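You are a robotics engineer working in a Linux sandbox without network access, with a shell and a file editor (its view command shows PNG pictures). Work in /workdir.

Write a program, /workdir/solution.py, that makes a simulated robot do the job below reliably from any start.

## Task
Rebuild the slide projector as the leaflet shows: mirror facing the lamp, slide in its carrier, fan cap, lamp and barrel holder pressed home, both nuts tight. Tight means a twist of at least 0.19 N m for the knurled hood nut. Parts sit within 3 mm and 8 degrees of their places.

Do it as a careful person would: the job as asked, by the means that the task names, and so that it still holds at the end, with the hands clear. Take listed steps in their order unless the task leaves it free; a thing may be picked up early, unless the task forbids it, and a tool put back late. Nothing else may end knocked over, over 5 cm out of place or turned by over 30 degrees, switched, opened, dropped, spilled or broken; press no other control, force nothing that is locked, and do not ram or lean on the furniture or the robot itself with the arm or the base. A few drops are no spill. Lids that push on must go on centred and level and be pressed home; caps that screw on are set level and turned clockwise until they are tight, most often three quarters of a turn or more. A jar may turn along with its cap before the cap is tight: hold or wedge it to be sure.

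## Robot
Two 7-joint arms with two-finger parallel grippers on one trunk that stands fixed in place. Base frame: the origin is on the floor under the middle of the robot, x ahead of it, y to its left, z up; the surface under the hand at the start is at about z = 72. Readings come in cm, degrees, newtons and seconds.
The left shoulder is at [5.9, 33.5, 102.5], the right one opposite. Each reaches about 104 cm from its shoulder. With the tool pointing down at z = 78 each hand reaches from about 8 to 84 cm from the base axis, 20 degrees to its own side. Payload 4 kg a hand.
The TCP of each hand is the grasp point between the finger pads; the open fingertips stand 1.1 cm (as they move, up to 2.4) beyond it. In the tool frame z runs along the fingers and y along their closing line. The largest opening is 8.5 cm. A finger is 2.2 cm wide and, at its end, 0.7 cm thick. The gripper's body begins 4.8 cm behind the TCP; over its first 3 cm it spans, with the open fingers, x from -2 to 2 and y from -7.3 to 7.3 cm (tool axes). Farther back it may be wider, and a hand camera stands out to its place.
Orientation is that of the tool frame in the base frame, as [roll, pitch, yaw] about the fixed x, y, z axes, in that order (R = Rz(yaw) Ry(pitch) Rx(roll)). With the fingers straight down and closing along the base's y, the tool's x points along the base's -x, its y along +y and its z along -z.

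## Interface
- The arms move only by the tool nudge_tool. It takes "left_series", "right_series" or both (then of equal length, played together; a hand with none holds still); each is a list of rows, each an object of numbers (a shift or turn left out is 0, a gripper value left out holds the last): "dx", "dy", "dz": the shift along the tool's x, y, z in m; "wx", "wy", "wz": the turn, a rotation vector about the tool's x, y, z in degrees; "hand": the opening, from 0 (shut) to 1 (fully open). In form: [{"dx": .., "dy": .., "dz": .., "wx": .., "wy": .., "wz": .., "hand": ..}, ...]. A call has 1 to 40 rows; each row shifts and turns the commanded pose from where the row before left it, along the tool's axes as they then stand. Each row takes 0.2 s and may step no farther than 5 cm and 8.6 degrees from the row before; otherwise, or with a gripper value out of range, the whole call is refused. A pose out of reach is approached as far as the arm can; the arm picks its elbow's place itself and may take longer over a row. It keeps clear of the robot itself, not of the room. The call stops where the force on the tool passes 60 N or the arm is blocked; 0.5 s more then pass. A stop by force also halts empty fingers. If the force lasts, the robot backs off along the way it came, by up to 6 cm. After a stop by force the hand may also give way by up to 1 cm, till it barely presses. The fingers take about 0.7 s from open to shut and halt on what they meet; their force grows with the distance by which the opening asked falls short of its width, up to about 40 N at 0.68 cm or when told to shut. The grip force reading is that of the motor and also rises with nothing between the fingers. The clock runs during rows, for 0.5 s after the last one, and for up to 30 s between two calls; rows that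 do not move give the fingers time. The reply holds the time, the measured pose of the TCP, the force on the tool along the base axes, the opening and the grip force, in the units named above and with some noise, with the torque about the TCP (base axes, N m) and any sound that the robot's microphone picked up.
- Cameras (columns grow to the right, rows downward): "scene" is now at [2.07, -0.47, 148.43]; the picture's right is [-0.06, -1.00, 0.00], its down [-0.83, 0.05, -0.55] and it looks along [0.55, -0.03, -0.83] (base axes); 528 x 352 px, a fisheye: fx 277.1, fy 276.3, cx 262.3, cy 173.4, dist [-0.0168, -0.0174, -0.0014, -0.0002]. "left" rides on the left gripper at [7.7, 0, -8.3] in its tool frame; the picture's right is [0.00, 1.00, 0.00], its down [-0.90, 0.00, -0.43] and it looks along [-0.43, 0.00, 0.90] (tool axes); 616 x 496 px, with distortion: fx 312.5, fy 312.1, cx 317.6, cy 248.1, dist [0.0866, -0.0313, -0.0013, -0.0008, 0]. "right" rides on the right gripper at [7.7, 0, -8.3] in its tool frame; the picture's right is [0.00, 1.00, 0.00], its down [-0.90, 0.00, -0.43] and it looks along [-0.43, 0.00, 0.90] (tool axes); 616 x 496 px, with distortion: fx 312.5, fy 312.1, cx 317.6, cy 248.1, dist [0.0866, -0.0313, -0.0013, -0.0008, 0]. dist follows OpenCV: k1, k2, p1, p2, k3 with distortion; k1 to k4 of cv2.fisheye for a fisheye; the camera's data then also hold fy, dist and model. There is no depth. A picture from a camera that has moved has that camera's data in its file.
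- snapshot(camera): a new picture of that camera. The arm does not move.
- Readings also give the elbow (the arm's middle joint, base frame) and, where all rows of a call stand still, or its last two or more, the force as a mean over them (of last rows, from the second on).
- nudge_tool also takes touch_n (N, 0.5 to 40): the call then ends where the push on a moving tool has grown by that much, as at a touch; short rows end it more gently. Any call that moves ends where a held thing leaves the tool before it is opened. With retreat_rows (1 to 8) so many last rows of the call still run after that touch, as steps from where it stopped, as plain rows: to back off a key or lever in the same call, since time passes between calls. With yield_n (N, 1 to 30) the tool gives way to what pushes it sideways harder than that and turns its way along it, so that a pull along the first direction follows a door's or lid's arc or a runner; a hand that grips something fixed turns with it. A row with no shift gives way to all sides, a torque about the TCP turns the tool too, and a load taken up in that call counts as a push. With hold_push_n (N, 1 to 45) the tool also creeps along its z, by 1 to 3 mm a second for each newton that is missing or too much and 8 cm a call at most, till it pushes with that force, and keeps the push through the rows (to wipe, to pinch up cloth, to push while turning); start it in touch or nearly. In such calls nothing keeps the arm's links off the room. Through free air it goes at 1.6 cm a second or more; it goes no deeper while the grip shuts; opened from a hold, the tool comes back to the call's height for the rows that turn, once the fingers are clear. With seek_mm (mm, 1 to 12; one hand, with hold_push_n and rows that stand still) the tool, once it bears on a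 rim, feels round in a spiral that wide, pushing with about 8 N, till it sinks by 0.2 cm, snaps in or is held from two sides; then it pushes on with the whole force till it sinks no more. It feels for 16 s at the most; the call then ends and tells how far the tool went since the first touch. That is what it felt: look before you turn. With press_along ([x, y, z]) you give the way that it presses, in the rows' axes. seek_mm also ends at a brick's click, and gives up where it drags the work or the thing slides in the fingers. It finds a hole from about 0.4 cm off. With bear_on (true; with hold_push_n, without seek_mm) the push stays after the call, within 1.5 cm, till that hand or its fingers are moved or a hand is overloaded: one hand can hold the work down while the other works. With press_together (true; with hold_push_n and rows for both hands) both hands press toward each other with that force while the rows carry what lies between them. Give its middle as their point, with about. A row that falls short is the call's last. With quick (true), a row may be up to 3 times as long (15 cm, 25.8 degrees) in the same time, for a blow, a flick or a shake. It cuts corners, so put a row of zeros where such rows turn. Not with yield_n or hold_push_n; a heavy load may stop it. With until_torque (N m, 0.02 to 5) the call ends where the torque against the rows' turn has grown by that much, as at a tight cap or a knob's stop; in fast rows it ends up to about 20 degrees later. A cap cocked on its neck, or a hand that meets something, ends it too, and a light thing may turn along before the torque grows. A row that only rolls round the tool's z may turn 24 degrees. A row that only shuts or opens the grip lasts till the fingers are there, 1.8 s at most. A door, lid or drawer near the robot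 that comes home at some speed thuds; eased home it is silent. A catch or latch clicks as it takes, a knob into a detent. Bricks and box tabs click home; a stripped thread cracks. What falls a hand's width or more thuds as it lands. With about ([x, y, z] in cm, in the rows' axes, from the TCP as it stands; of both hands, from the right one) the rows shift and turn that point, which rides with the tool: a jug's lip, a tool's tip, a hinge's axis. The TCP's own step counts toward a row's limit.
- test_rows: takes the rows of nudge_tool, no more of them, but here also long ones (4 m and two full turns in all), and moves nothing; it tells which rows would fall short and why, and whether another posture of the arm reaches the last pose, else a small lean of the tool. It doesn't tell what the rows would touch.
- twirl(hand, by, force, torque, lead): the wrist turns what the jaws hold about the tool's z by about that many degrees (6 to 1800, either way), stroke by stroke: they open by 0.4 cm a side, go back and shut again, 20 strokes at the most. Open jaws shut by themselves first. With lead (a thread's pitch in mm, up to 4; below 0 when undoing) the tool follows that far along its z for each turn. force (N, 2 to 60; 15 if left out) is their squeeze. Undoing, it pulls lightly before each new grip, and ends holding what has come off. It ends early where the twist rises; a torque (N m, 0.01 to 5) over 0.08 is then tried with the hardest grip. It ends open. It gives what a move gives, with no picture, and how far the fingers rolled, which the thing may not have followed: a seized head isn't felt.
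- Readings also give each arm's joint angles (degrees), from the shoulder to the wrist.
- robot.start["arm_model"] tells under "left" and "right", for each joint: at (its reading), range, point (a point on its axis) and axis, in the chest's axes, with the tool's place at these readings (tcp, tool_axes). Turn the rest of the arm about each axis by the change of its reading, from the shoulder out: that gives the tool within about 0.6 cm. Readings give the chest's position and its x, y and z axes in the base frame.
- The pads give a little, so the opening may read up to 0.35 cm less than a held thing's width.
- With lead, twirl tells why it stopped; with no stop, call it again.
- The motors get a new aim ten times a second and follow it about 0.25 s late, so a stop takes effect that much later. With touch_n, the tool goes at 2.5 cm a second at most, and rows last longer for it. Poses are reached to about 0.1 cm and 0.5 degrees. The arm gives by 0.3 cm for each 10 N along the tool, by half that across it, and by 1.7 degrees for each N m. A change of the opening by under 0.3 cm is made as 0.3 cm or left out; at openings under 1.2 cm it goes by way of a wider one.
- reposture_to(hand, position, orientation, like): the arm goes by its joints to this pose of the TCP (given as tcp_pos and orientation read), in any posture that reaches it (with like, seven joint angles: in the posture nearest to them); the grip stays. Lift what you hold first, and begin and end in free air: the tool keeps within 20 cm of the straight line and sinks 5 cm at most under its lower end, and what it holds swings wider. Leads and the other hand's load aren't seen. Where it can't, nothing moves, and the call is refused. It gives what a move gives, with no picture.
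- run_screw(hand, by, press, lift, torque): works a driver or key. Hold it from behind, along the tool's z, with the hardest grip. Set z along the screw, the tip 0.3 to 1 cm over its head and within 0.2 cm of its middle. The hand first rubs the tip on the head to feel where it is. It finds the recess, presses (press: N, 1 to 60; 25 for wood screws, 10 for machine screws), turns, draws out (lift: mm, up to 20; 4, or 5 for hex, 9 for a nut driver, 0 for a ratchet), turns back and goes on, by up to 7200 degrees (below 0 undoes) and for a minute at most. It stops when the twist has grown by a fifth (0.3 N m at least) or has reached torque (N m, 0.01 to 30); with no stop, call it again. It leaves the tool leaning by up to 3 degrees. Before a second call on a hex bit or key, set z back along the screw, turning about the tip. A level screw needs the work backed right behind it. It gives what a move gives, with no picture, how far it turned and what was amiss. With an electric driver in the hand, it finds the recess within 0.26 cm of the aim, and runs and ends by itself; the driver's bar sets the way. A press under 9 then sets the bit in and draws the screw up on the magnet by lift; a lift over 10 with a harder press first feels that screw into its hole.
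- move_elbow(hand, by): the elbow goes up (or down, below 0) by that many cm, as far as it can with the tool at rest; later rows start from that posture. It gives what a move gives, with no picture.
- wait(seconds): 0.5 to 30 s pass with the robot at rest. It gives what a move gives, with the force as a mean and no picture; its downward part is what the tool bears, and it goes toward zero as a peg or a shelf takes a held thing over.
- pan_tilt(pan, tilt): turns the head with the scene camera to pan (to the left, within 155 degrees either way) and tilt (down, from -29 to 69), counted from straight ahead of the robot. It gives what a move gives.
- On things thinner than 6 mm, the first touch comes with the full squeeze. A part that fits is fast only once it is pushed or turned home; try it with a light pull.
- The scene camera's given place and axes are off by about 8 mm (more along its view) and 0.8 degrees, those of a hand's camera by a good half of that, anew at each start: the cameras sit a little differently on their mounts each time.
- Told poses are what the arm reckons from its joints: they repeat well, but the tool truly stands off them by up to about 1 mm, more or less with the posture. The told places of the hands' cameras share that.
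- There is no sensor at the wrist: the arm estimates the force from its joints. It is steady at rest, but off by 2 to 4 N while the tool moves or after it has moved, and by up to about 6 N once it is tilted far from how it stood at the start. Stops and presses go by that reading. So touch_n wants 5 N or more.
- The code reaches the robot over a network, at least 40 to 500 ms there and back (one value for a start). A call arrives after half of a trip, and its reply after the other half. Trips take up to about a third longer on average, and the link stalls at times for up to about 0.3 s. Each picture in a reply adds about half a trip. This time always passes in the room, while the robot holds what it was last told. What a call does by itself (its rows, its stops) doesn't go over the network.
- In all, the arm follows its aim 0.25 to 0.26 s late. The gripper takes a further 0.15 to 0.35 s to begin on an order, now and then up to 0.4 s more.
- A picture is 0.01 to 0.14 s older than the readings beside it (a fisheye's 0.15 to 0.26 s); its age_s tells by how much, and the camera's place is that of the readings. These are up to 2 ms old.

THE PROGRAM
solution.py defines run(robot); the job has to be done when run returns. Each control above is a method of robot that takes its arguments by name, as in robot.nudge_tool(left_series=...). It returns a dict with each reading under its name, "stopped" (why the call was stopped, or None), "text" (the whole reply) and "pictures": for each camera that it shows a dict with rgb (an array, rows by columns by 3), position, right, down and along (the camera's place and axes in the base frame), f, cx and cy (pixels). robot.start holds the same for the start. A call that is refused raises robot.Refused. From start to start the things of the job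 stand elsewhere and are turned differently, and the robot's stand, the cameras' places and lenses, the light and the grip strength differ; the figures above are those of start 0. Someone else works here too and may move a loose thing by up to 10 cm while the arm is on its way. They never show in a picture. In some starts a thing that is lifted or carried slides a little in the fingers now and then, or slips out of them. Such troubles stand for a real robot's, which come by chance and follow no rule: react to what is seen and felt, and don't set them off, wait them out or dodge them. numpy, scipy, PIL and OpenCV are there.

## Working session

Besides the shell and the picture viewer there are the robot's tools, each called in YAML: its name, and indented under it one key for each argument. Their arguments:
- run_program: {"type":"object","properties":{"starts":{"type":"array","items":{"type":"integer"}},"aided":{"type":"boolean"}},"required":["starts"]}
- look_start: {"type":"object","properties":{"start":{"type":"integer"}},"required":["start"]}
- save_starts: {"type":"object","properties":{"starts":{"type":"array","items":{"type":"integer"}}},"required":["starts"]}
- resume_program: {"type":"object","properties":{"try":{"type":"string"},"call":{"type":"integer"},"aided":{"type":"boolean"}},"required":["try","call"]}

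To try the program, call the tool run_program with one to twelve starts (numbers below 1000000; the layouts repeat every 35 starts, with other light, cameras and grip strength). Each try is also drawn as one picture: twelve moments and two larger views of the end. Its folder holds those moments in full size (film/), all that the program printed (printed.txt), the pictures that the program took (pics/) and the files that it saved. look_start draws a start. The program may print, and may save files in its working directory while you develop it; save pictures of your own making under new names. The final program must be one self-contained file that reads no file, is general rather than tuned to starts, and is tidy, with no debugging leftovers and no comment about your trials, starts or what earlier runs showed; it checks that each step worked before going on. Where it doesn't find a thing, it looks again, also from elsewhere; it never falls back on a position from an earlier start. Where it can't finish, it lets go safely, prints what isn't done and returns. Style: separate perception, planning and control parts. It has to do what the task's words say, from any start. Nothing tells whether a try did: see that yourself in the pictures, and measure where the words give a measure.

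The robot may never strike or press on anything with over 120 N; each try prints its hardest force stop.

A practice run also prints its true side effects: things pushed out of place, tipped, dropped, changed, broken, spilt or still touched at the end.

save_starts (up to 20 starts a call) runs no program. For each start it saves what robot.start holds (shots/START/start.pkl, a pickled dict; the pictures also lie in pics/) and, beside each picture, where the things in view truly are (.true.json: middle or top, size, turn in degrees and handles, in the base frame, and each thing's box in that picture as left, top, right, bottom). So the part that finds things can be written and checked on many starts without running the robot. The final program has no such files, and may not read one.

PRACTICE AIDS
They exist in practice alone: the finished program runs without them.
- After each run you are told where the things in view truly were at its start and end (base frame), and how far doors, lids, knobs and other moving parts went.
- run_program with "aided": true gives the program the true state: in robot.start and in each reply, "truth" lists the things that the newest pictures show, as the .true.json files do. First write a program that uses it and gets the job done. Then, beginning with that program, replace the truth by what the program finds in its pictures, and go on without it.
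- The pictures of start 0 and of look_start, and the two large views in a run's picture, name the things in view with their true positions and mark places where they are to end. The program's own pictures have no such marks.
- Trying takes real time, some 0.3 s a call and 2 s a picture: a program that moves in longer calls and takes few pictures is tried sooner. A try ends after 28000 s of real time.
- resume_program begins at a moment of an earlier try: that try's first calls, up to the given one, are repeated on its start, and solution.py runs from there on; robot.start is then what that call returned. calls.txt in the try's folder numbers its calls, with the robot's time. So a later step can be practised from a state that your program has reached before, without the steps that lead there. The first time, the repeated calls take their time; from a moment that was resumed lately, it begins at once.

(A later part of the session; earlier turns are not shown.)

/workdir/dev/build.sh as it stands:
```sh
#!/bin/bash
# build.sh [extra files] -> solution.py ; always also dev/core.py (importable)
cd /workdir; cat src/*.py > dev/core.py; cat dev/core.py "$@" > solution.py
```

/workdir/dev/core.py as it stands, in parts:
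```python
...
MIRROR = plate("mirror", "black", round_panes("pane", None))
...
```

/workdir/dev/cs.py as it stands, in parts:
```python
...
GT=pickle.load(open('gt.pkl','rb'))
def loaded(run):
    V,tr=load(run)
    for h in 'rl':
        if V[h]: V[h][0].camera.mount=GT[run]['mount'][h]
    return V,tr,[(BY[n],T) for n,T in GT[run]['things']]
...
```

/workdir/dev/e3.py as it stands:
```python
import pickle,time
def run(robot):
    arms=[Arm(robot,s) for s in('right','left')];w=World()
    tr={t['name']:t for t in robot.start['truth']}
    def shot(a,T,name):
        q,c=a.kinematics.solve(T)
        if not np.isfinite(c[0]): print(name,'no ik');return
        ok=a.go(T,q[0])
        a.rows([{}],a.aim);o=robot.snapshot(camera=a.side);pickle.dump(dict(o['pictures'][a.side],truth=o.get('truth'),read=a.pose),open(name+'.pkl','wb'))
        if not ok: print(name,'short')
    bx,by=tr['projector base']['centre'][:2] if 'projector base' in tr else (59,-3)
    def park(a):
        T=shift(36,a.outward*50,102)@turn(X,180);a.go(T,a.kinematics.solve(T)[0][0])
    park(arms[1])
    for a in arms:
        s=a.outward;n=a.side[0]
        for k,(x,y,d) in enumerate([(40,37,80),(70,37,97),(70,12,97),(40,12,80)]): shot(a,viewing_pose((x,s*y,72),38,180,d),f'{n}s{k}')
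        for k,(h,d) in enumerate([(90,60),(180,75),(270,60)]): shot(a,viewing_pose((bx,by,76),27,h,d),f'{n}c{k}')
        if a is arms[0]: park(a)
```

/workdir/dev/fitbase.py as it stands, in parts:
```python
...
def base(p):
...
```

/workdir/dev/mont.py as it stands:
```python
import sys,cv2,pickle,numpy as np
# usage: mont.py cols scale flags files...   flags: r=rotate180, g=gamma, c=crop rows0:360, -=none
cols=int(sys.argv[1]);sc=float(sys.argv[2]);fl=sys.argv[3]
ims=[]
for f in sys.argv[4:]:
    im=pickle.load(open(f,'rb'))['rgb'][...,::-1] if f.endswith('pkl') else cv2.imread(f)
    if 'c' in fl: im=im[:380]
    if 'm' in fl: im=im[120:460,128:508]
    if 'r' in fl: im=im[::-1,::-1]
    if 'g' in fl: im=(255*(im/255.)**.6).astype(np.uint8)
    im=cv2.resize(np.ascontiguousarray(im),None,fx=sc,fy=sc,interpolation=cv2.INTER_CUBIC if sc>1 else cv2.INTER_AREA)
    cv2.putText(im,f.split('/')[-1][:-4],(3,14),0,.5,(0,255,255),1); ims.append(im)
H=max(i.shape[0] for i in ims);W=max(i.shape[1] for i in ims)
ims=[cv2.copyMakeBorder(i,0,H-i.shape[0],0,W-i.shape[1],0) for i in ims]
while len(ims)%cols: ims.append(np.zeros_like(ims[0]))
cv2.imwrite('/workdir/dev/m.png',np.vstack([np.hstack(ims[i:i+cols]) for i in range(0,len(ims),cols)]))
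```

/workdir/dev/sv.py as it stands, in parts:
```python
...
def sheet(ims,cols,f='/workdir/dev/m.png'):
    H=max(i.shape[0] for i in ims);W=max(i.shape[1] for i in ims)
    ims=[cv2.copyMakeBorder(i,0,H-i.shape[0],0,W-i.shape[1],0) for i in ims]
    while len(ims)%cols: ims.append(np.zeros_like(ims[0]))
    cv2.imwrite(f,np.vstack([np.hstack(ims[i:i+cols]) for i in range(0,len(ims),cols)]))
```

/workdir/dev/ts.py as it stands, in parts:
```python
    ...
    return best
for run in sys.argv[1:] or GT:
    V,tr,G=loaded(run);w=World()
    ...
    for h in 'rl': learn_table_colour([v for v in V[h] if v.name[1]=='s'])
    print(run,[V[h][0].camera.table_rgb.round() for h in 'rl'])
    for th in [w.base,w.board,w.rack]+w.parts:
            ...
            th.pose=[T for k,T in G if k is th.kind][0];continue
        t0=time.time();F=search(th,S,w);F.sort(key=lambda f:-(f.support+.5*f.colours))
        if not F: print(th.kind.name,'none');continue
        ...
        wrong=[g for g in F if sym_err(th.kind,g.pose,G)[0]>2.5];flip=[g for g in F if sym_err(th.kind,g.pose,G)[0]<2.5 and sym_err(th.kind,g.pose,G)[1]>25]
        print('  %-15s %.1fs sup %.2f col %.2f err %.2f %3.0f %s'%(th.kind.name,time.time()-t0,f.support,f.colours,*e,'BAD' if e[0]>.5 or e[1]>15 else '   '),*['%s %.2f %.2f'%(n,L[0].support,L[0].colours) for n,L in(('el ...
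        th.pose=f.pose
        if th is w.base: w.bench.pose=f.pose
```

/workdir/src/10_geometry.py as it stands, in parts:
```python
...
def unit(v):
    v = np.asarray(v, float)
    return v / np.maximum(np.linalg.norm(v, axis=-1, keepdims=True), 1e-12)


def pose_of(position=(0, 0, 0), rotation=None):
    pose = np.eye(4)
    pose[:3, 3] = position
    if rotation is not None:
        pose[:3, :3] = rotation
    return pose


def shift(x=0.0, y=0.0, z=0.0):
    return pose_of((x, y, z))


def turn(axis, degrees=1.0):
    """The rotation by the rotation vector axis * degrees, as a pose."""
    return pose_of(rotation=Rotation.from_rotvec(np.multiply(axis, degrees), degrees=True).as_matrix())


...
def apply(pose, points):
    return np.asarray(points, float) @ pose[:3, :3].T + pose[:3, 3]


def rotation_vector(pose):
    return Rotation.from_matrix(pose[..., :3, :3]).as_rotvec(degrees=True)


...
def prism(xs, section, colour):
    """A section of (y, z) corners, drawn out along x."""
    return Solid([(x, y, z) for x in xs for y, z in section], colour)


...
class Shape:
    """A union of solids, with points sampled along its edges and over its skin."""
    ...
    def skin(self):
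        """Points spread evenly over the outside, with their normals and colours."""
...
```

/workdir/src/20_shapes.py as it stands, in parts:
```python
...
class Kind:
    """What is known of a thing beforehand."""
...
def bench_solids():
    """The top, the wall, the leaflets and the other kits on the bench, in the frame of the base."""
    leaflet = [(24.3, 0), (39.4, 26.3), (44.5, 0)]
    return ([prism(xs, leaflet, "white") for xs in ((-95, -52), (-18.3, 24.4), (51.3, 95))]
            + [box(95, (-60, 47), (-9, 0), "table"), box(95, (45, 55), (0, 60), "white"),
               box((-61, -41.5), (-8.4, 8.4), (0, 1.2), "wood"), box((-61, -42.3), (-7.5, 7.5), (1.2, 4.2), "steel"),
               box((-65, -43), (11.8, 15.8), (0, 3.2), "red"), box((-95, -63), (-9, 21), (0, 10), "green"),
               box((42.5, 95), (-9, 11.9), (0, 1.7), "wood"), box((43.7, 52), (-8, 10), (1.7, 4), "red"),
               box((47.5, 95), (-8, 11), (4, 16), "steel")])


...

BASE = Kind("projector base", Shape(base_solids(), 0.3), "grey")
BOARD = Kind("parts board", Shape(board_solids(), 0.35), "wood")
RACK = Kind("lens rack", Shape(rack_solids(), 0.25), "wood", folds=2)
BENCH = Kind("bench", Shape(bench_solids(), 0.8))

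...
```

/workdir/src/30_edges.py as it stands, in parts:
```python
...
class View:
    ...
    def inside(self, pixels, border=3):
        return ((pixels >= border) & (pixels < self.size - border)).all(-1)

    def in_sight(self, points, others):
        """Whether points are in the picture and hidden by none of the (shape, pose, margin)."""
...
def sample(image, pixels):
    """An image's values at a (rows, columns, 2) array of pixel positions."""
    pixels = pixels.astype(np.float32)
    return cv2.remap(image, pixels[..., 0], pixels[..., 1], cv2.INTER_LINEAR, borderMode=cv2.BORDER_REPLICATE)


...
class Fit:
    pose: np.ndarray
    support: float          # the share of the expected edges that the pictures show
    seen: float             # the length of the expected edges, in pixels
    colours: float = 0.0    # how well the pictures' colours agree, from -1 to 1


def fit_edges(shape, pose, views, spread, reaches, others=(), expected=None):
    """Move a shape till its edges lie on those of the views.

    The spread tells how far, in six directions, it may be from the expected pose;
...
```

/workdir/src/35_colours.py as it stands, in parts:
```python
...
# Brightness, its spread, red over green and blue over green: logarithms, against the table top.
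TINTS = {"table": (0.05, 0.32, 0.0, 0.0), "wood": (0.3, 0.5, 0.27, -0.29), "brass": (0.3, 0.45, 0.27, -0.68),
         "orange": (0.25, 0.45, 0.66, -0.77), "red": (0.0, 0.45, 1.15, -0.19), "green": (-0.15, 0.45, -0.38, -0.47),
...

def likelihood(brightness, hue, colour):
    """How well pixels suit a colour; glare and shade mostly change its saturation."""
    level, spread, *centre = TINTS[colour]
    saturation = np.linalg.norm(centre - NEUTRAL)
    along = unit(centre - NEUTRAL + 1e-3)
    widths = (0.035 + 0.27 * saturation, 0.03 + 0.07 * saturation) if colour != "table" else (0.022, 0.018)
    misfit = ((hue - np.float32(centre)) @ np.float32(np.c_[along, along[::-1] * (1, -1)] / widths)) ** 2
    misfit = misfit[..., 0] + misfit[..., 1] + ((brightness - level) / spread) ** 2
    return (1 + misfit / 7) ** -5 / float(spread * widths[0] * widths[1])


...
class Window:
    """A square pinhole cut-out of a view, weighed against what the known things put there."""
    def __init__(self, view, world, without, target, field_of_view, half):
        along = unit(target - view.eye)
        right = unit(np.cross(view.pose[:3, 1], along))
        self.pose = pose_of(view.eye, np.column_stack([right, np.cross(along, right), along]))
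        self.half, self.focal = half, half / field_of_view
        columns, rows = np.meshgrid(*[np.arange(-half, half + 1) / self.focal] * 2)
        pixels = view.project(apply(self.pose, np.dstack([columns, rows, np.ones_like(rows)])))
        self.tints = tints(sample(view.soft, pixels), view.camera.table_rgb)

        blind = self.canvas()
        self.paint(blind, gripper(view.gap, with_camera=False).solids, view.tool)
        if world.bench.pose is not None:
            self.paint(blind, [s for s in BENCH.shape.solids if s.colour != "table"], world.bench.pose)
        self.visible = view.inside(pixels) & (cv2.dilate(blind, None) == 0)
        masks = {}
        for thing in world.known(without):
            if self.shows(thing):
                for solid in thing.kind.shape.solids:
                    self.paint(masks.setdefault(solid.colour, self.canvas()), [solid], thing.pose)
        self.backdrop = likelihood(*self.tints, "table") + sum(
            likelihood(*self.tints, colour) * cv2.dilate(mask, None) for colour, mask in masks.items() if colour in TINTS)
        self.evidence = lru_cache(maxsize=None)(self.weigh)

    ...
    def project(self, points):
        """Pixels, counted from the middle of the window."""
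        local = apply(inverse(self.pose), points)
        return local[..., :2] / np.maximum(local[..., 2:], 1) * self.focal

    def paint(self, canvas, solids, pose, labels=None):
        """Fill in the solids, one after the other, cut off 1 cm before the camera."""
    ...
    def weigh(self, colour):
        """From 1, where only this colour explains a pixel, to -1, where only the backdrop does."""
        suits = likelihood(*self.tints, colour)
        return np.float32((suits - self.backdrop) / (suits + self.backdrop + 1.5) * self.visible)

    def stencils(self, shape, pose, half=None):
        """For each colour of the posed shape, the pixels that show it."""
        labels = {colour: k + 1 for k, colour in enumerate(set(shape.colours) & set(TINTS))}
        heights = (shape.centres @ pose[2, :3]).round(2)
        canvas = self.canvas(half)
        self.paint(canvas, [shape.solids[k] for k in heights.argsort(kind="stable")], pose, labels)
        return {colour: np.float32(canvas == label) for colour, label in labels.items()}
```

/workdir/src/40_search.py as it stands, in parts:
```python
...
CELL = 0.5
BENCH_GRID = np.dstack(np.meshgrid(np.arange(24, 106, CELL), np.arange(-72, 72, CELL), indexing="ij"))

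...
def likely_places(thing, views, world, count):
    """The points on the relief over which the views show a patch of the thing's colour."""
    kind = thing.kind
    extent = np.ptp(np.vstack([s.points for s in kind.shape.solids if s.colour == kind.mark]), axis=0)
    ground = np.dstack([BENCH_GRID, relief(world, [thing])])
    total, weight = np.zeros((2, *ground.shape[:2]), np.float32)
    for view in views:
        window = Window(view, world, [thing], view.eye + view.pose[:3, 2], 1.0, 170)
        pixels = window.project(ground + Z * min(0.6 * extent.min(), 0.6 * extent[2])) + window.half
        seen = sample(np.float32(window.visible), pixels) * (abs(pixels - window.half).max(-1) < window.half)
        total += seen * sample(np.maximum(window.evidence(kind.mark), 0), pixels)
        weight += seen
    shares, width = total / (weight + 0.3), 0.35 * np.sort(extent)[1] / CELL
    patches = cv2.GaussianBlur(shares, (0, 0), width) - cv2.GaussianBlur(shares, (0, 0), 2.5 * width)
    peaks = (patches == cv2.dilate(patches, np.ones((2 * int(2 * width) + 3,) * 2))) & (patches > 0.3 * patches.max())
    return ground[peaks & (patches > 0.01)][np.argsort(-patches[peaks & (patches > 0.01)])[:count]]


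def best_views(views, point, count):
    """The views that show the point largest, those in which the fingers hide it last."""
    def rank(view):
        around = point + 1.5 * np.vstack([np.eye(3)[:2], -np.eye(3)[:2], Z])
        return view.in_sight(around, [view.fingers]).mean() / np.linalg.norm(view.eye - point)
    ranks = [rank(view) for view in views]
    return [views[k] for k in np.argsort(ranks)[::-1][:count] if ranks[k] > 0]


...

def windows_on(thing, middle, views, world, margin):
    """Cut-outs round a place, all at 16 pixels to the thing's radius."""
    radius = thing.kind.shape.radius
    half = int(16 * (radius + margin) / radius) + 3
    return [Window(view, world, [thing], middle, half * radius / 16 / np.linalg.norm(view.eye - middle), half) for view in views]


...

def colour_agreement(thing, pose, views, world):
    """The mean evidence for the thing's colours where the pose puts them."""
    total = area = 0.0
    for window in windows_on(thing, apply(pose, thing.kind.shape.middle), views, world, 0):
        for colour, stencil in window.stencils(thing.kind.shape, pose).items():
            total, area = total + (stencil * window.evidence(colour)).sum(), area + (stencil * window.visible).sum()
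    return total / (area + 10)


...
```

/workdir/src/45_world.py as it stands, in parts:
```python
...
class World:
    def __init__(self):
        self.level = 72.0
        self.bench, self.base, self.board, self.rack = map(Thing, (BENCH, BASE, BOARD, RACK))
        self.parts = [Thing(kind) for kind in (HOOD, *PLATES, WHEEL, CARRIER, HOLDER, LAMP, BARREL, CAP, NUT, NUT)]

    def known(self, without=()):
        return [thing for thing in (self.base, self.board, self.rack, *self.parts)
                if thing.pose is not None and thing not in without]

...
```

```bash
cd /workdir && python3 - <<'E'
p='src/35_colours.py';s=open(p).read()
a=s.index('TINTS = {');b=s.index('def likelihood')
s=s[:a]+'''TINTS = {"table": (-0.03, 0.36, 0.0, 0.0), "wood": (0.25, 0.5, 0.28, -0.3), "brass": (0.3, 0.4, 0.29, -0.7),
         "orange": (0.25, 0.45, 0.68, -0.79), "red": (0.0, 0.45, 1.15, -0.19), "green": (-0.15, 0.45, -0.4, -0.46),
         "teal": (0.0, 0.4, -0.18, -0.05), "blue": (-0.1, 0.5, -0.12, 0.3), "white": (0.68, 0.25, 0.09, -0.09),
         "steel": (0.3, 0.38, 0.1, -0.08), "glass": (0.41, 0.2, 0.09, -0.1), "grey": (-0.5, 0.42, 0.01, 0.05),
         "black": (-0.8, 0.45, 0.06, 0.0), "hole": (-1.5, 0.5, 0.04, 0.02), "chimney": (-0.7, 0.6, 0.02, 0.0)}
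NEUTRAL = np.array([0.05, -0.02])
STRAY = 25          # the likelihood of a pixel that shows none of these


def tints(rgb, table_rgb):
    """Brightness and hue; the hue is freed of the warmer light that fills the shade."""
    logs = np.log(rgb / np.float32(table_rgb) + np.float32(0.08))
    brightness = np.maximum(np.maximum(logs[..., 0], logs[..., 1]), logs[..., 2])
    return brightness, logs[..., ::2] - logs[..., 1:2] + (brightness[..., None] - 0.08) * np.float32([0.06, -0.09])


'''+s[b:]
s=s.replace("(0.035 + 0.27 * saturation, 0.03 + 0.07 * saturation) if colour != \"table\" else (0.022, 0.018)","(0.03 + 0.25 * saturation, 0.025 + 0.07 * saturation) if colour != \"table\" else (0.022, 0.017)")
s=s.replace("self.backdrop + 1.5)","self.backdrop + STRAY)")
s=s.replace('''        if world.bench.pose is not None:
            self.paint(blind, [s for s in BENCH.shape.solids if s.colour != "table"], world.bench.pose)
''','''        for thing in (world.bench, world.leaflet):
            if thing.pose is not None and thing not in without:
                self.paint(blind, [solid for solid in thing.kind.shape.solids if solid.colour != "table"], thing.pose)
''')
open(p,'w').write(s)
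p='src/20_shapes.py';s=open(p).read()
s=s.replace('''((-95, -52), (-18.3, 24.4), (51.3, 95))''','''((-95, -52), (51.3, 95))''').replace("the leaflets and the other kits on the bench","and the other kits with their leaflets")
s=s.replace('''BENCH = Kind(''','''LEAFLET = Kind("leaflet", Shape([prism((-21.1, 21.1), [(-9.7, 0), (5.2, 26.4), (9.7, 0)], "white")], 0.8))
BENCH = Kind(''').replace('0.3), "grey")\nBOARD','0.3), "white")\nBOARD')
open(p,'w').write(s)
p='src/45_world.py';s=open(p).read()
s=s.replace("self.bench, self.base, self.board, self.rack = map(Thing, (BENCH, BASE, BOARD, RACK))","self.bench, self.leaflet, self.base, self.board, self.rack = map(Thing, (BENCH, LEAFLET, BASE, BOARD, RACK))").replace("(self.base, self.board, self.rack, *self.parts)","(self.leaflet, self.base, self.board, self.rack, *self.parts)")
open(p,'w').write(s)
p='src/40_search.py';s=open(p).read()
s=s.replace("np.arange(24, 106","np.arange(27, 106")
a=s.index('def windows_on');b=s.index('def colour_agreement')
s=s[:a]+'''def grain(shape):
    """The size of a pixel, in cm, that is fine enough for judging this shape by its colours."""
    return min(shape.radius / 16, 0.2 + shape.radius / 50)


def windows_on(thing, middle, views, world, margin):
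    size = grain(thing.kind.shape)
    half = int(1.2 * (thing.kind.shape.radius + margin) / size)
    return [Window(view, world, [thing], middle, half * size / np.linalg.norm(view.eye - middle), half) for view in views]


def coarse_poses(thing, place, turns, views, world, count):
    """The resting poses near a place whose colours suit the views best."""
    shape = thing.kind.shape
    margin, half = min(0.6 * shape.radius + 0.8, 7), int(1.2 * shape.radius / grain(shape))
    middle = place + Z * shape.half_size.min()
    windows = windows_on(thing, middle, views, world, margin)
    across = np.arange(-margin, margin, grain(shape))
    shifts = np.array(list(product(across, across, np.arange(-1.2, 1.21, 0.4)))).reshape(-1, 7, 3)
    pixels = [window.project(middle + shifts) + window.half - half for window in windows]
    worth = {colour: np.clip(np.mean(shape.skin[2] == colour), 0.01, 1) ** -0.5 for colour in shape.colours}
    found = []
    for rotation in turns:
        pose = shift(*middle) @ rotation @ shift(*-shape.middle)
        rise = Z * (place[2] - apply(pose, shape.corners)[:, 2].min())
        score = -3 * abs(shifts[..., 2])
        for window, at in zip(windows, pixels):
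            matches = sum(worth[colour] * cv2.matchTemplate(window.evidence(colour), stencil, cv2.TM_CCORR)
                          for colour, stencil in window.stencils(shape, pose, half).items())
            score = score + sample(matches, at + window.project(middle + rise))
        found.append((score.max(), shift(*shifts.reshape(-1, 3)[score.argmax()] + rise) @ pose))
    return [pose for score, pose in sorted(found, key=lambda entry: -entry[0])[:count] if score > 0]


'''+s[b:]
s+='''

def find_leaflet(views, world):
    """The leaflet stands behind the base; it only matters as something to keep clear of."""
    pose = world.base.pose @ shift(3, 32)
    near = best_views(views, apply(pose, (0, -10, 2)), 4)
    turns = [turn(Z, yaw) @ pose_of(rotation=pose[:3, :3]) for yaw in range(-6, 7, 2)]
    for _ in range(2):
        pose = (coarse_poses(world.leaflet, np.r_[pose[:2, 3], world.level], turns, near, world, 1) + [pose])[0]
    pose[2, 3] = world.level
    return fit_edges(LEAFLET.shape, pose, near, (2, 2, 0.01, 0.01, 0.01, 2), (12, 9, 6, 4)).pose
'''
open(p,'w').write(s)
p='dev/ts.py';s=open(p).read()
s=s.replace("if th is w.base: w.bench.pose=f.pose","""if th is w.base:
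            w.bench.pose=f.pose;w.leaflet.pose=find_leaflet(S,w);print('  leaflet',w.leaflet.pose[:2,3].round(1),rotation_vector(w.leaflet.pose)[2].round(),[t['centre'] for t in tr.get('projector leaflet',[])])""")
s=s.replace("        print('  %-15s","        if e[0]>.5 or e[1]>15 or '-v' in OPT or th is w.base or (wrong and wrong[0].support+.5*wrong[0].colours>f.support+.5*f.colours-.2): print('  %-15s").replace("for run in sys.argv[1:] or GT:","OPT=[a for a in sys.argv[1:] if a[0]=='-']\nfor run in [a for a in sys.argv[1:] if a[0]!='-'] or GT:")
open(p,'w').write(s)
E
dev/build.sh dev/e3.py; cd dev; python3 ts.py
```

```text
010_start8 [array([115., 110.,  98.], dtype=float32), array([ 99., 103.,  94.], dtype=float32)]
  projector base  4.5s sup 0.26 col 0.16 err 74.60 162 BAD else 0.26 0.16
  leaflet [49.  56.8] 106.0 []
  parts board     1.4s sup 0.34 col 0.62 err 30.50  90 BAD else 0.34 0.62 flip 0.21 0.58
  lens rack       1.4s sup 0.27 col 0.74 err 53.67  15 BAD else 0.27 0.74
  lamp            2.3s sup 0.39 col 0.11 err 71.61  76 BAD else 0.39 0.11
  hood nut        1.0s sup 0.52 col 0.42 err 0.51  80 BAD else 0.22 0.72 flip 0.52 0.42
  hood nut        0.8s sup 0.22 col 0.72 err 70.47  88 BAD else 0.22 0.72
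010_start29 [array([126., 124., 115.], dtype=float32), array([107., 105.,  94.], dtype=float32)]
  projector base  5.6s sup 0.23 col 0.13 err 75.23 179 BAD else 0.23 0.13
  leaflet [55.6 58.7] 87.0 [[88.4, -16.0, 85.3]]
  fan wheel       0.9s sup 0.45 col 0.09 err 60.04 150 BAD else 0.45 0.09
  slide carrier   1.3s sup 0.33 col 0.14 err 27.49  75 BAD else 0.33 0.14
  lamp            1.8s sup 0.20 col 0.70 err 90.69 132 BAD else 0.20 0.70
  lens barrel     0.9s sup 0.30 col 0.36 err 81.11 171 BAD else 0.30 0.36
  fan cap         0.9s sup 0.52 col 0.81 err 57.24 110 BAD else 0.52 0.81
  hood nut        0.8s sup 0.17 col 0.56 err 31.84  96 BAD else 0.17 0.56
  hood nut        0.9s sup 0.18 col 0.50 err 46.67  91 BAD else 0.18 0.50
010_start6 [array([129., 131., 119.], dtype=float32), array([101., 107.,  97.], dtype=float32)]
  projector base  6.0s sup 0.30 col 0.10 err 29.37   1 BAD else 0.30 0.10
  leaflet [124.7 -19.8] -91.0 [[97.5, -9.6, 85.3]]
  hood            0.9s sup 0.47 col 0.81 err 1.18 180 BAD flip 0.47 0.81
  barrel holder   1.2s sup 0.44 col 0.50 err 40.62  89 BAD else 0.44 0.50
  fan cap         1.2s sup 0.71 col 0.64 err 0.13   1     else 0.45 0.90 flip 0.48 0.71
  hood nut        0.7s sup 0.45 col 0.70 err 90.79  90 BAD else 0.45 0.70 flip 0.65 0.20
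  hood nut        0.7s sup 0.65 col 0.20 err 1.07  83 BAD else 0.25 0.80 flip 0.65 0.20
010_start14 [array([114., 111., 100.], dtype=float32), array([118., 114.,  99.], dtype=float32)]
  projector base  5.1s sup 0.19 col 0.04 err 54.73  29 BAD else 0.19 0.04
  leaflet [ 81.5 -81.4] -119.0 [[82.8, -10.3, 85.3]]
  lens rack       1.7s sup 0.61 col 0.46 err 0.01   0     else 0.27 0.81
  slide carrier   1.3s sup 0.73 col 0.46 err 0.99   6 BAD else 0.25 0.31 flip 0.53 0.25
  hood nut        0.8s sup 0.46 col 0.41 err 0.43  75 BAD else 0.24 0.69 flip 0.46 0.41
010_start15 [array([103., 103.,  93.], dtype=float32), array([114., 116., 105.], dtype=float32)]
  projector base  4.6s sup 0.27 col 0.16 err 75.13 166 BAD else 0.27 0.16
  leaflet [49.5 57.8] 102.0 [[87.3, -12.3, 85.3]]
  parts board     1.1s sup 0.23 col 0.59 err 31.48  96 BAD else 0.23 0.59
  lens rack       1.5s sup 0.46 col 0.61 err 1.15   1 BAD else 0.22 0.82
  fan wheel       0.5s sup 0.29 col 0.01 err 68.13 148 BAD else 0.29 0.01
  slide carrier   1.2s sup 0.43 col 0.19 err 27.62 176 BAD else 0.43 0.19
  barrel holder   1.5s sup 0.38 col 0.22 err 99.00  99 BAD else 0.38 0.22
  lens barrel     0.8s sup 0.15 col 0.48 err 32.53 121 BAD else 0.15 0.48
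  fan cap         0.9s sup 0.40 col 0.93 err 32.98  69 BAD else 0.40 0.93
  hood nut        0.7s sup 0.75 col 0.46 err 0.12   3     else 0.63 0.44 flip 0.48 0.61
010_start20 [array([107., 110., 103.], dtype=float32), array([107., 109., 101.], dtype=float32)]
  projector base  4.6s sup 0.26 col 0.17 err 74.78 162 BAD else 0.26 0.17
  leaflet [48.1 58.1] 102.0 [[86.3, -6.2, 85.3]]
  lens rack       1.0s sup 0.21 col 0.68 err 79.19  45 BAD else 0.21 0.68
  slide carrier   1.1s sup 0.47 col 0.21 err 44.38 175 BAD else 0.47 0.21
  lamp            1.4s sup 0.53 col 0.51 err 0.60  13 BAD else 0.30 0.15
  lens barrel     0.8s sup 0.27 col 0.59 err 53.51  85 BAD else 0.27 0.59
  hood nut        0.7s sup 0.30 col 0.72 err 64.03   3 BAD else 0.30 0.72
```

```bash
cd /workdir && python3 - <<'E'
p='src/20_shapes.py';s=open(p).read()
s=s.replace('0.3), "white")\nBOARD','0.3), "grey")\nBOARD')
open(p,'w').write(s)
p='src/40_search.py';s=open(p).read()
a=s.index('    shares, width =');b=s.index('def best_views')
s=s[:a]+'''    width = 0.35 * np.sort(extent)[1] / CELL
    inner, outer = (cv2.GaussianBlur(total, (0, 0), w) / (cv2.GaussianBlur(weight, (0, 0), w) + 0.5) for w in (width, 2.5 * width))
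    patches = inner - 1.3 * outer
    peaks = (patches == cv2.dilate(patches, np.ones((2 * int(2 * width) + 3,) * 2))) & (patches > max(0.005, 0.25 * patches.max()))
    return ground[peaks][np.argsort(-patches[peaks])[:count]]


'''+s[b:]
open(p,'w').write(s)
E
dev/build.sh dev/e3.py; cd dev; python3 ts.py
```

```text
010_start8 [array([115., 110.,  98.], dtype=float32), array([ 99., 103.,  94.], dtype=float32)]
  projector base  5.8s sup 0.27 col 0.49 err 1.94   2 BAD else 0.16 0.16 flip 0.22 0.41
  leaflet [87.6  2.9] -89.0 []
  lens rack       1.3s sup 0.56 col 0.46 err 0.05   1     else 0.35 0.78
  barrel holder   1.3s sup 0.84 col 0.17 err 88.37  91 BAD else 0.84 0.17
  fan cap         1.0s sup 0.79 col 0.82 err 0.01   0     else 0.57 0.93 flip 0.54 0.85
  hood nut        1.0s sup 0.51 col 0.42 err 0.47  77 BAD else 0.33 0.63 flip 0.51 0.42
010_start29 [array([126., 124., 115.], dtype=float32), array([107., 105.,  94.], dtype=float32)]
  projector base  4.7s sup 0.32 col 0.53 err 2.31   1 BAD else 0.30 0.49
  leaflet [ 88.7 -16.9] -90.0 [[88.4, -16.0, 85.3]]
  lens rack       1.0s sup 0.53 col 0.46 err 0.02   0     else 0.32 0.69
  fan cap         1.2s sup 0.72 col 0.81 err 0.04   2     else 0.50 0.91 flip 0.53 0.81
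010_start6 [array([129., 131., 119.], dtype=float32), array([101., 107.,  97.], dtype=float32)]
  projector base  5.8s sup 0.32 col 0.61 err 0.75   1 BAD else 0.27 0.54
  leaflet [97.8 -9.8] -91.0 [[97.5, -9.6, 85.3]]
  hood            0.9s sup 0.48 col 0.84 err 0.52   0 BAD flip 0.47 0.84
  lens barrel     0.9s sup 0.74 col 0.46 err 0.08   1     else 0.50 0.61 flip 0.20 0.28
  fan cap         0.7s sup 0.71 col 0.64 err 0.13   1     else 0.36 0.94 flip 0.48 0.71
  hood nut        0.7s sup 0.78 col 0.18 err 0.26   1     else 0.37 0.73 flip 0.65 0.20
  hood nut        0.7s sup 0.65 col 0.20 err 1.07  83 BAD else 0.37 0.73 flip 0.65 0.20
010_start14 [array([114., 111., 100.], dtype=float32), array([118., 114.,  99.], dtype=float32)]
  projector base  4.3s sup 0.29 col 0.43 err 1.66   1 BAD else 0.16 0.16 flip 0.23 0.46
  leaflet [83.  -8.3] -90.0 [[82.8, -10.3, 85.3]]
  hood nut        1.0s sup 0.45 col 0.42 err 0.43  79 BAD else 0.41 0.44 flip 0.45 0.42
010_start15 [array([103., 103.,  93.], dtype=float32), array([114., 116., 105.], dtype=float32)]
  projector base  4.5s sup 0.31 col 0.48 err 2.27   0 BAD else 0.22 0.15 flip 0.22 0.41
  leaflet [ 87.6 -11.1] -91.0 [[87.3, -12.3, 85.3]]
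  lens rack       1.0s sup 0.48 col 0.45 err 0.08   2     else 0.30 0.79
  fan cap         1.0s sup 0.75 col 0.89 err 29.62  95 BAD else 0.75 0.89 flip 0.51 0.73
010_start20 [array([107., 110., 103.], dtype=float32), array([107., 109., 101.], dtype=float32)]
  projector base  6.7s sup 0.33 col 0.43 err 0.97   2 BAD else 0.18 0.13
  leaflet [86.5 -6.2] -91.0 [[86.3, -6.2, 85.3]]
  slide carrier   0.7s sup 0.75 col 0.36 err 0.06 179 BAD flip 0.75 0.36
  fan cap         0.9s sup 0.78 col 0.89 err 0.01   1     else 0.66 0.90 flip 0.65 0.76
```

```bash
cd /workdir && python3 - <<'E'
p='src/40_search.py';s=open(p).read()
a=s.index('def coarse_poses');b=s.index('def colour_agreement')
s=s[:a]+'''def slide_stencils(thing, place, turns, views, world):
    """For each turn the resting pose near a place whose colours suit the views best; the best first."""
    shape = thing.kind.shape
    margin, half = min(0.6 * shape.radius + 0.8, 7), int(1.2 * shape.radius / grain(shape))
    middle = place + Z * shape.half_size.min()
    windows = windows_on(thing, middle, views, world, margin)
    across = np.arange(-margin, margin, grain(shape))
    shifts = np.array(list(product(across, across, np.arange(-1.2, 1.21, 0.4)))).reshape(-1, 7, 3)
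    pixels = [window.project(middle + shifts) + window.half - half for window in windows]
    worth = {colour: np.clip(np.mean(shape.skin[2] == colour), 0.01, 1) ** -0.5 for colour in shape.colours}
    found = []
    for rotation in turns:
        pose = pose_of(middle, rotation[:3, :3]) @ shift(*-shape.middle)
        rise = Z * (place[2] - apply(pose, shape.corners)[:, 2].min())
        score = -3 * abs(shifts[..., 2])
        for window, at in zip(windows, pixels):
            matches = sum(worth[colour] * cv2.matchTemplate(window.evidence(colour), stencil, cv2.TM_CCORR)
                          for colour, stencil in window.stencils(shape, pose, half).items())
            score = score + sample(matches, at + window.project(middle + rise))
        found.append((score.max(), shift(*shifts.reshape(-1, 3)[score.argmax()] + rise) @ pose))
    return [pose for score, pose in sorted(found, key=lambda entry: -entry[0]) if score > 0]


def coarse_poses(thing, place, turns, views, world, count):
    """Slide the stencils twice, since their perspective is right only near where they start."""
    poses = slide_stencils(thing, place, turns, views, world)
    if poses:
        place = np.r_[apply(poses[0], thing.kind.shape.middle)[:2], place[2]]
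        poses = slide_stencils(thing, place, poses[:4 * count], views, world)
    return poses[:count]


'''+s[b:]
s=s.replace('''    turns = [turn(Z, yaw) @ pose_of(rotation=pose[:3, :3]) for yaw in range(-6, 7, 2)]
    for _ in range(2):
        pose = (coarse_poses(world.leaflet, np.r_[pose[:2, 3], world.level], turns, near, world, 1) + [pose])[0]
''','''    turns = [turn(Z, yaw) @ pose for yaw in range(-6, 7, 2)]
    pose = (coarse_poses(world.leaflet, pose[:3, 3], turns, near, world, 2) + [pose])[0]
''')
open(p,'w').write(s)
p='src/30_edges.py';s=open(p).read()
s=s.replace('''from -1 to 1
''','''from -1 to 1

    @property
    def merit(self):
        return self.support * self.seen / (self.seen + 60) * np.clip(0.5 + self.colours, 0, 1.1)
''')
open(p,'w').write(s)
p='dev/ts.py';s=open(p).read()
s=s.replace("-(f.support+.5*f.colours)","-f.merit").replace("wrong[0].support+.5*wrong[0].colours>f.support+.5*f.colours-.2","wrong[0].merit>f.merit-.15").replace("(n,L[0].support,L[0].colours)","(n,L[0].support,L[0].colours,L[0].merit)").replace("'%s %.2f %.2f'","'%s %.2f %.2f %.2f'").replace("col %.2f err","col %.2f m %.2f err").replace("f.support,f.colours,*e","f.support,f.colours,f.merit,*e")
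s=s.replace("    print(run,[V[h][0].camera.table_rgb.round() for h in 'rl'])","    print(run)")
open(p,'w').write(s)
E
dev/build.sh dev/e3.py; cd dev; python3 ts.py
```

```text
010_start8
  projector base  6.5s sup 0.65 col 0.57 m 0.70 err 0.16   0     else 0.22 0.38 0.18
  leaflet [87.7  1.7] -89.0 []
  hood nut        1.1s sup 0.51 col 0.43 m 0.40 err 0.52  80 BAD else 0.35 0.25 0.22 flip 0.51 0.43 0.40
010_start29
  projector base  5.4s sup 0.73 col 0.65 m 0.79 err 0.07   0     else 0.18 0.41 0.16
  leaflet [ 88.6 -16. ] -90.0 [[88.4, -16.0, 85.3]]
010_start6
  projector base  6.5s sup 0.63 col 0.62 m 0.69 err 0.09   0     else 0.25 0.41 0.22
  leaflet [97.8 -9.7] -91.0 [[97.5, -9.6, 85.3]]
  hood nut        0.7s sup 0.65 col 0.21 m 0.30 err 0.65  84 BAD else 0.34 0.82 0.24 flip 0.65 0.21 0.30
010_start14
  projector base  5.1s sup 0.63 col 0.66 m 0.69 err 0.13   0     else 0.21 0.36 0.17 flip 0.24 0.48 0.23
  leaflet [ 83.  -10.3] -90.0 [[82.8, -10.3, 85.3]]
  hood nut        1.1s sup 0.46 col 0.41 m 0.36 err 0.43  74 BAD else 0.49 0.24 0.27 flip 0.46 0.41 0.36
010_start15
  projector base  5.1s sup 0.65 col 0.67 m 0.70 err 0.19   0     else 0.23 0.43 0.20
  leaflet [ 87.6 -12.3] -91.0 [[87.3, -12.3, 85.3]]
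010_start20
  projector base  6.8s sup 0.62 col 0.50 m 0.62 err 0.06   1     else 0.19 0.12 0.11
  leaflet [86.5 -6.3] -91.0 [[86.3, -6.2, 85.3]]
```

```bash
cd /workdir && ls runs/005_start0/*.pkl runs/007_start0/*.pkl runs/008_start0/*.pkl | tr '\n' ' '; cd dev; cat > t.py <<'E'
from cs import *
ims=[]
for run in list(GT)[:4]:
    V,tr,G=loaded(run);T=[T for k,T in G if k is MIRROR][0]
    for v in V['l']:
        c=v.project(T[:3,3])
        if v.inside(c,35) and v.in_sight(T[None,:3,3],[v.fingers])[0]:
            x,y=c.astype(int);im=cv2.resize((255*(v.rgb[y-35:y+35,x-35:x+35,::-1]/255.)**.7).astype(np.uint8),None,fx=3.4,fy=3.4,interpolation=cv2.INTER_CUBIC)
            cv2.putText(im,'%s %.2f'%(v.name,unit(v.eye-T[:3,3])@T[:3,0]),(3,14),0,.5,(0,255,255),1);ims.append(im)
sheet(ims[:18],6)
E
python3 t.py
```

```text
runs/005_start0/base_0.pkl runs/005_start0/base_1.pkl runs/005_start0/base_10.pkl runs/005_start0/base_11.pkl runs/005_start0/base_2.pkl runs/005_start0/base_3.pkl runs/005_start0/base_4.pkl runs/005_start0/base_5.pkl runs/005_start0/base_6.pkl runs/005_start0/base_7.pkl runs/005_start0/base_8.pkl runs/005_start0/base_9.pkl runs/005_start0/leaf_0_-13.pkl runs/005_start0/leaf_0_-20.pkl runs/005_start0/leaf_0_-6.pkl runs/005_start0/leaf_0_1.pkl runs/005_start0/leaf_0_8.pkl runs/005_start0/leaf_1_-13.pkl runs/005_start0/leaf_1_-20.pkl runs/005_start0/leaf_1_-6.pkl runs/005_start0/leaf_1_1.pkl runs/005_start0/leaf_1_8.pkl runs/005_start0/leaf_2_-13.pkl runs/005_start0/leaf_2_-20.pkl runs/005_start0/leaf_2_-6.pkl runs/005_start0/leaf_2_1.pkl runs/005_start0/leaf_2_8.pkl runs/005_start0/left_0.pkl runs/005_start0/left_1.pkl runs/005_start0/left_2.pkl runs/005_start0/left_3.pkl runs/005_start0/left_4.pkl runs/005_start0/left_5.pkl runs/005_start0/part_0.pkl runs/005_start0/part_1.pkl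 runs/005_start0/part_2.pkl runs/005_start0/part_3.pkl runs/005_start0/part_4.pkl runs/005_start0/part_5.pkl runs/005_start0/part_6.pkl runs/005_start0/part_7.pkl runs/005_start0/part_8.pkl runs/007_start0/base_0.pkl runs/007_start0/base_1.pkl runs/007_start0/base_10.pkl runs/007_start0/base_11.pkl runs/007_start0/base_12.pkl runs/007_start0/base_13.pkl runs/007_start0/base_14.pkl runs/007_start0/base_15.pkl runs/007_start0/base_16.pkl runs/007_start0/base_17.pkl runs/007_start0/base_2.pkl runs/007_start0/base_3.pkl runs/007_start0/base_4.pkl runs/007_start0/base_5.pkl runs/007_start0/base_6.pkl runs/007_start0/base_7.pkl runs/007_start0/base_8.pkl runs/007_start0/base_9.pkl runs/007_start0/far_0.pkl runs/007_start0/far_1.pkl runs/007_start0/far_2.pkl runs/007_start0/far_3.pkl runs/007_start0/left_0.pkl runs/007_start0/left_1.pkl runs/007_start0/left_2.pkl runs/007_start0/left_3.pkl runs/007_start0/left_4.pkl runs/007_start0/left_5.pkl runs/007_start0/left_6.pkl runs/007_start0/left_7.pkl runs/007_start0/left_8.pkl runs/007_start0/part_0.pkl runs/007_start0/part_1.pkl runs/007_start0/part_10.pkl runs/007_start0/part_11.pkl runs/007_start0/part_12.pkl runs/007_start0/part_13.pkl runs/007_start0/part_2.pkl runs/007_start0/part_3.pkl runs/007_start0/part_4.pkl runs/007_start0/part_5.pkl runs/007_start0/part_6.pkl runs/007_start0/part_7.pkl runs/007_start0/part_8.pkl runs/007_start0/part_9.pkl runs/008_start0/l0.pkl runs/008_start0/l1.pkl runs/008_start0/l2.pkl runs/008_start0/l3.pkl runs/008_start0/l4.pkl runs/008_start0/r0.pkl runs/008_start0/r1.pkl runs/008_start0/r2.pkl runs/008_start0/r3.pkl runs/008_start0/r4.pkl runs/008_start0/r5.pkl runs/008_start0/r6.pkl runs/008_start0/r7.pkl runs/008_start0/r8.pkl 
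```

View /workdir/dev/m.png

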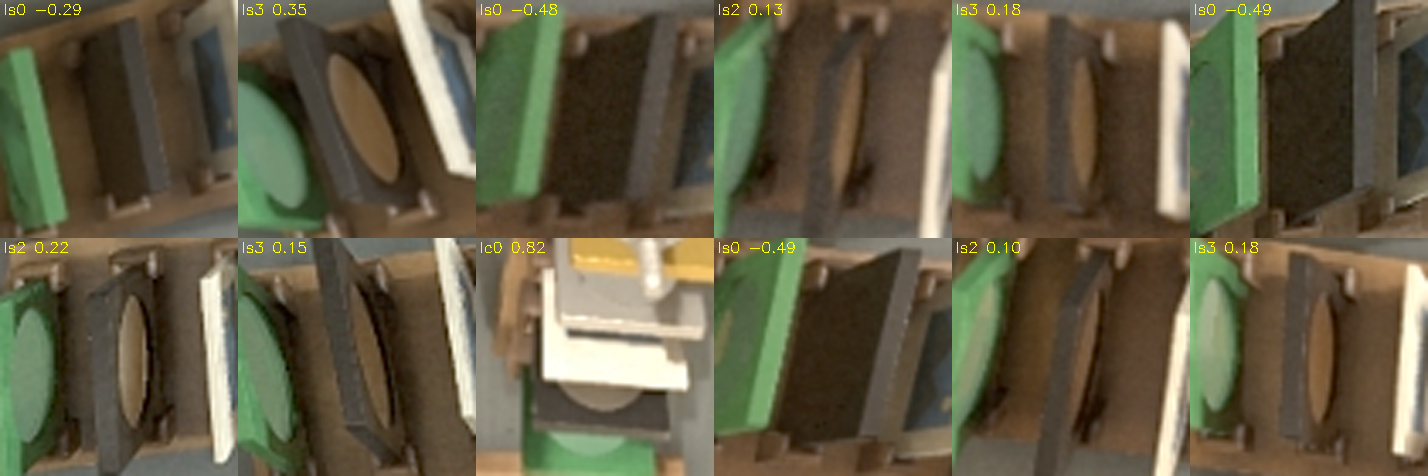

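```bash
cd /workdir && python3 dev/mont.py 3 1.0 - runs/005_start0/leaf_1_{1,-13,-20}.pkl runs/005_start0/leaf_2_{1,-13,-20}.pkl
```

```text
(no output)
```

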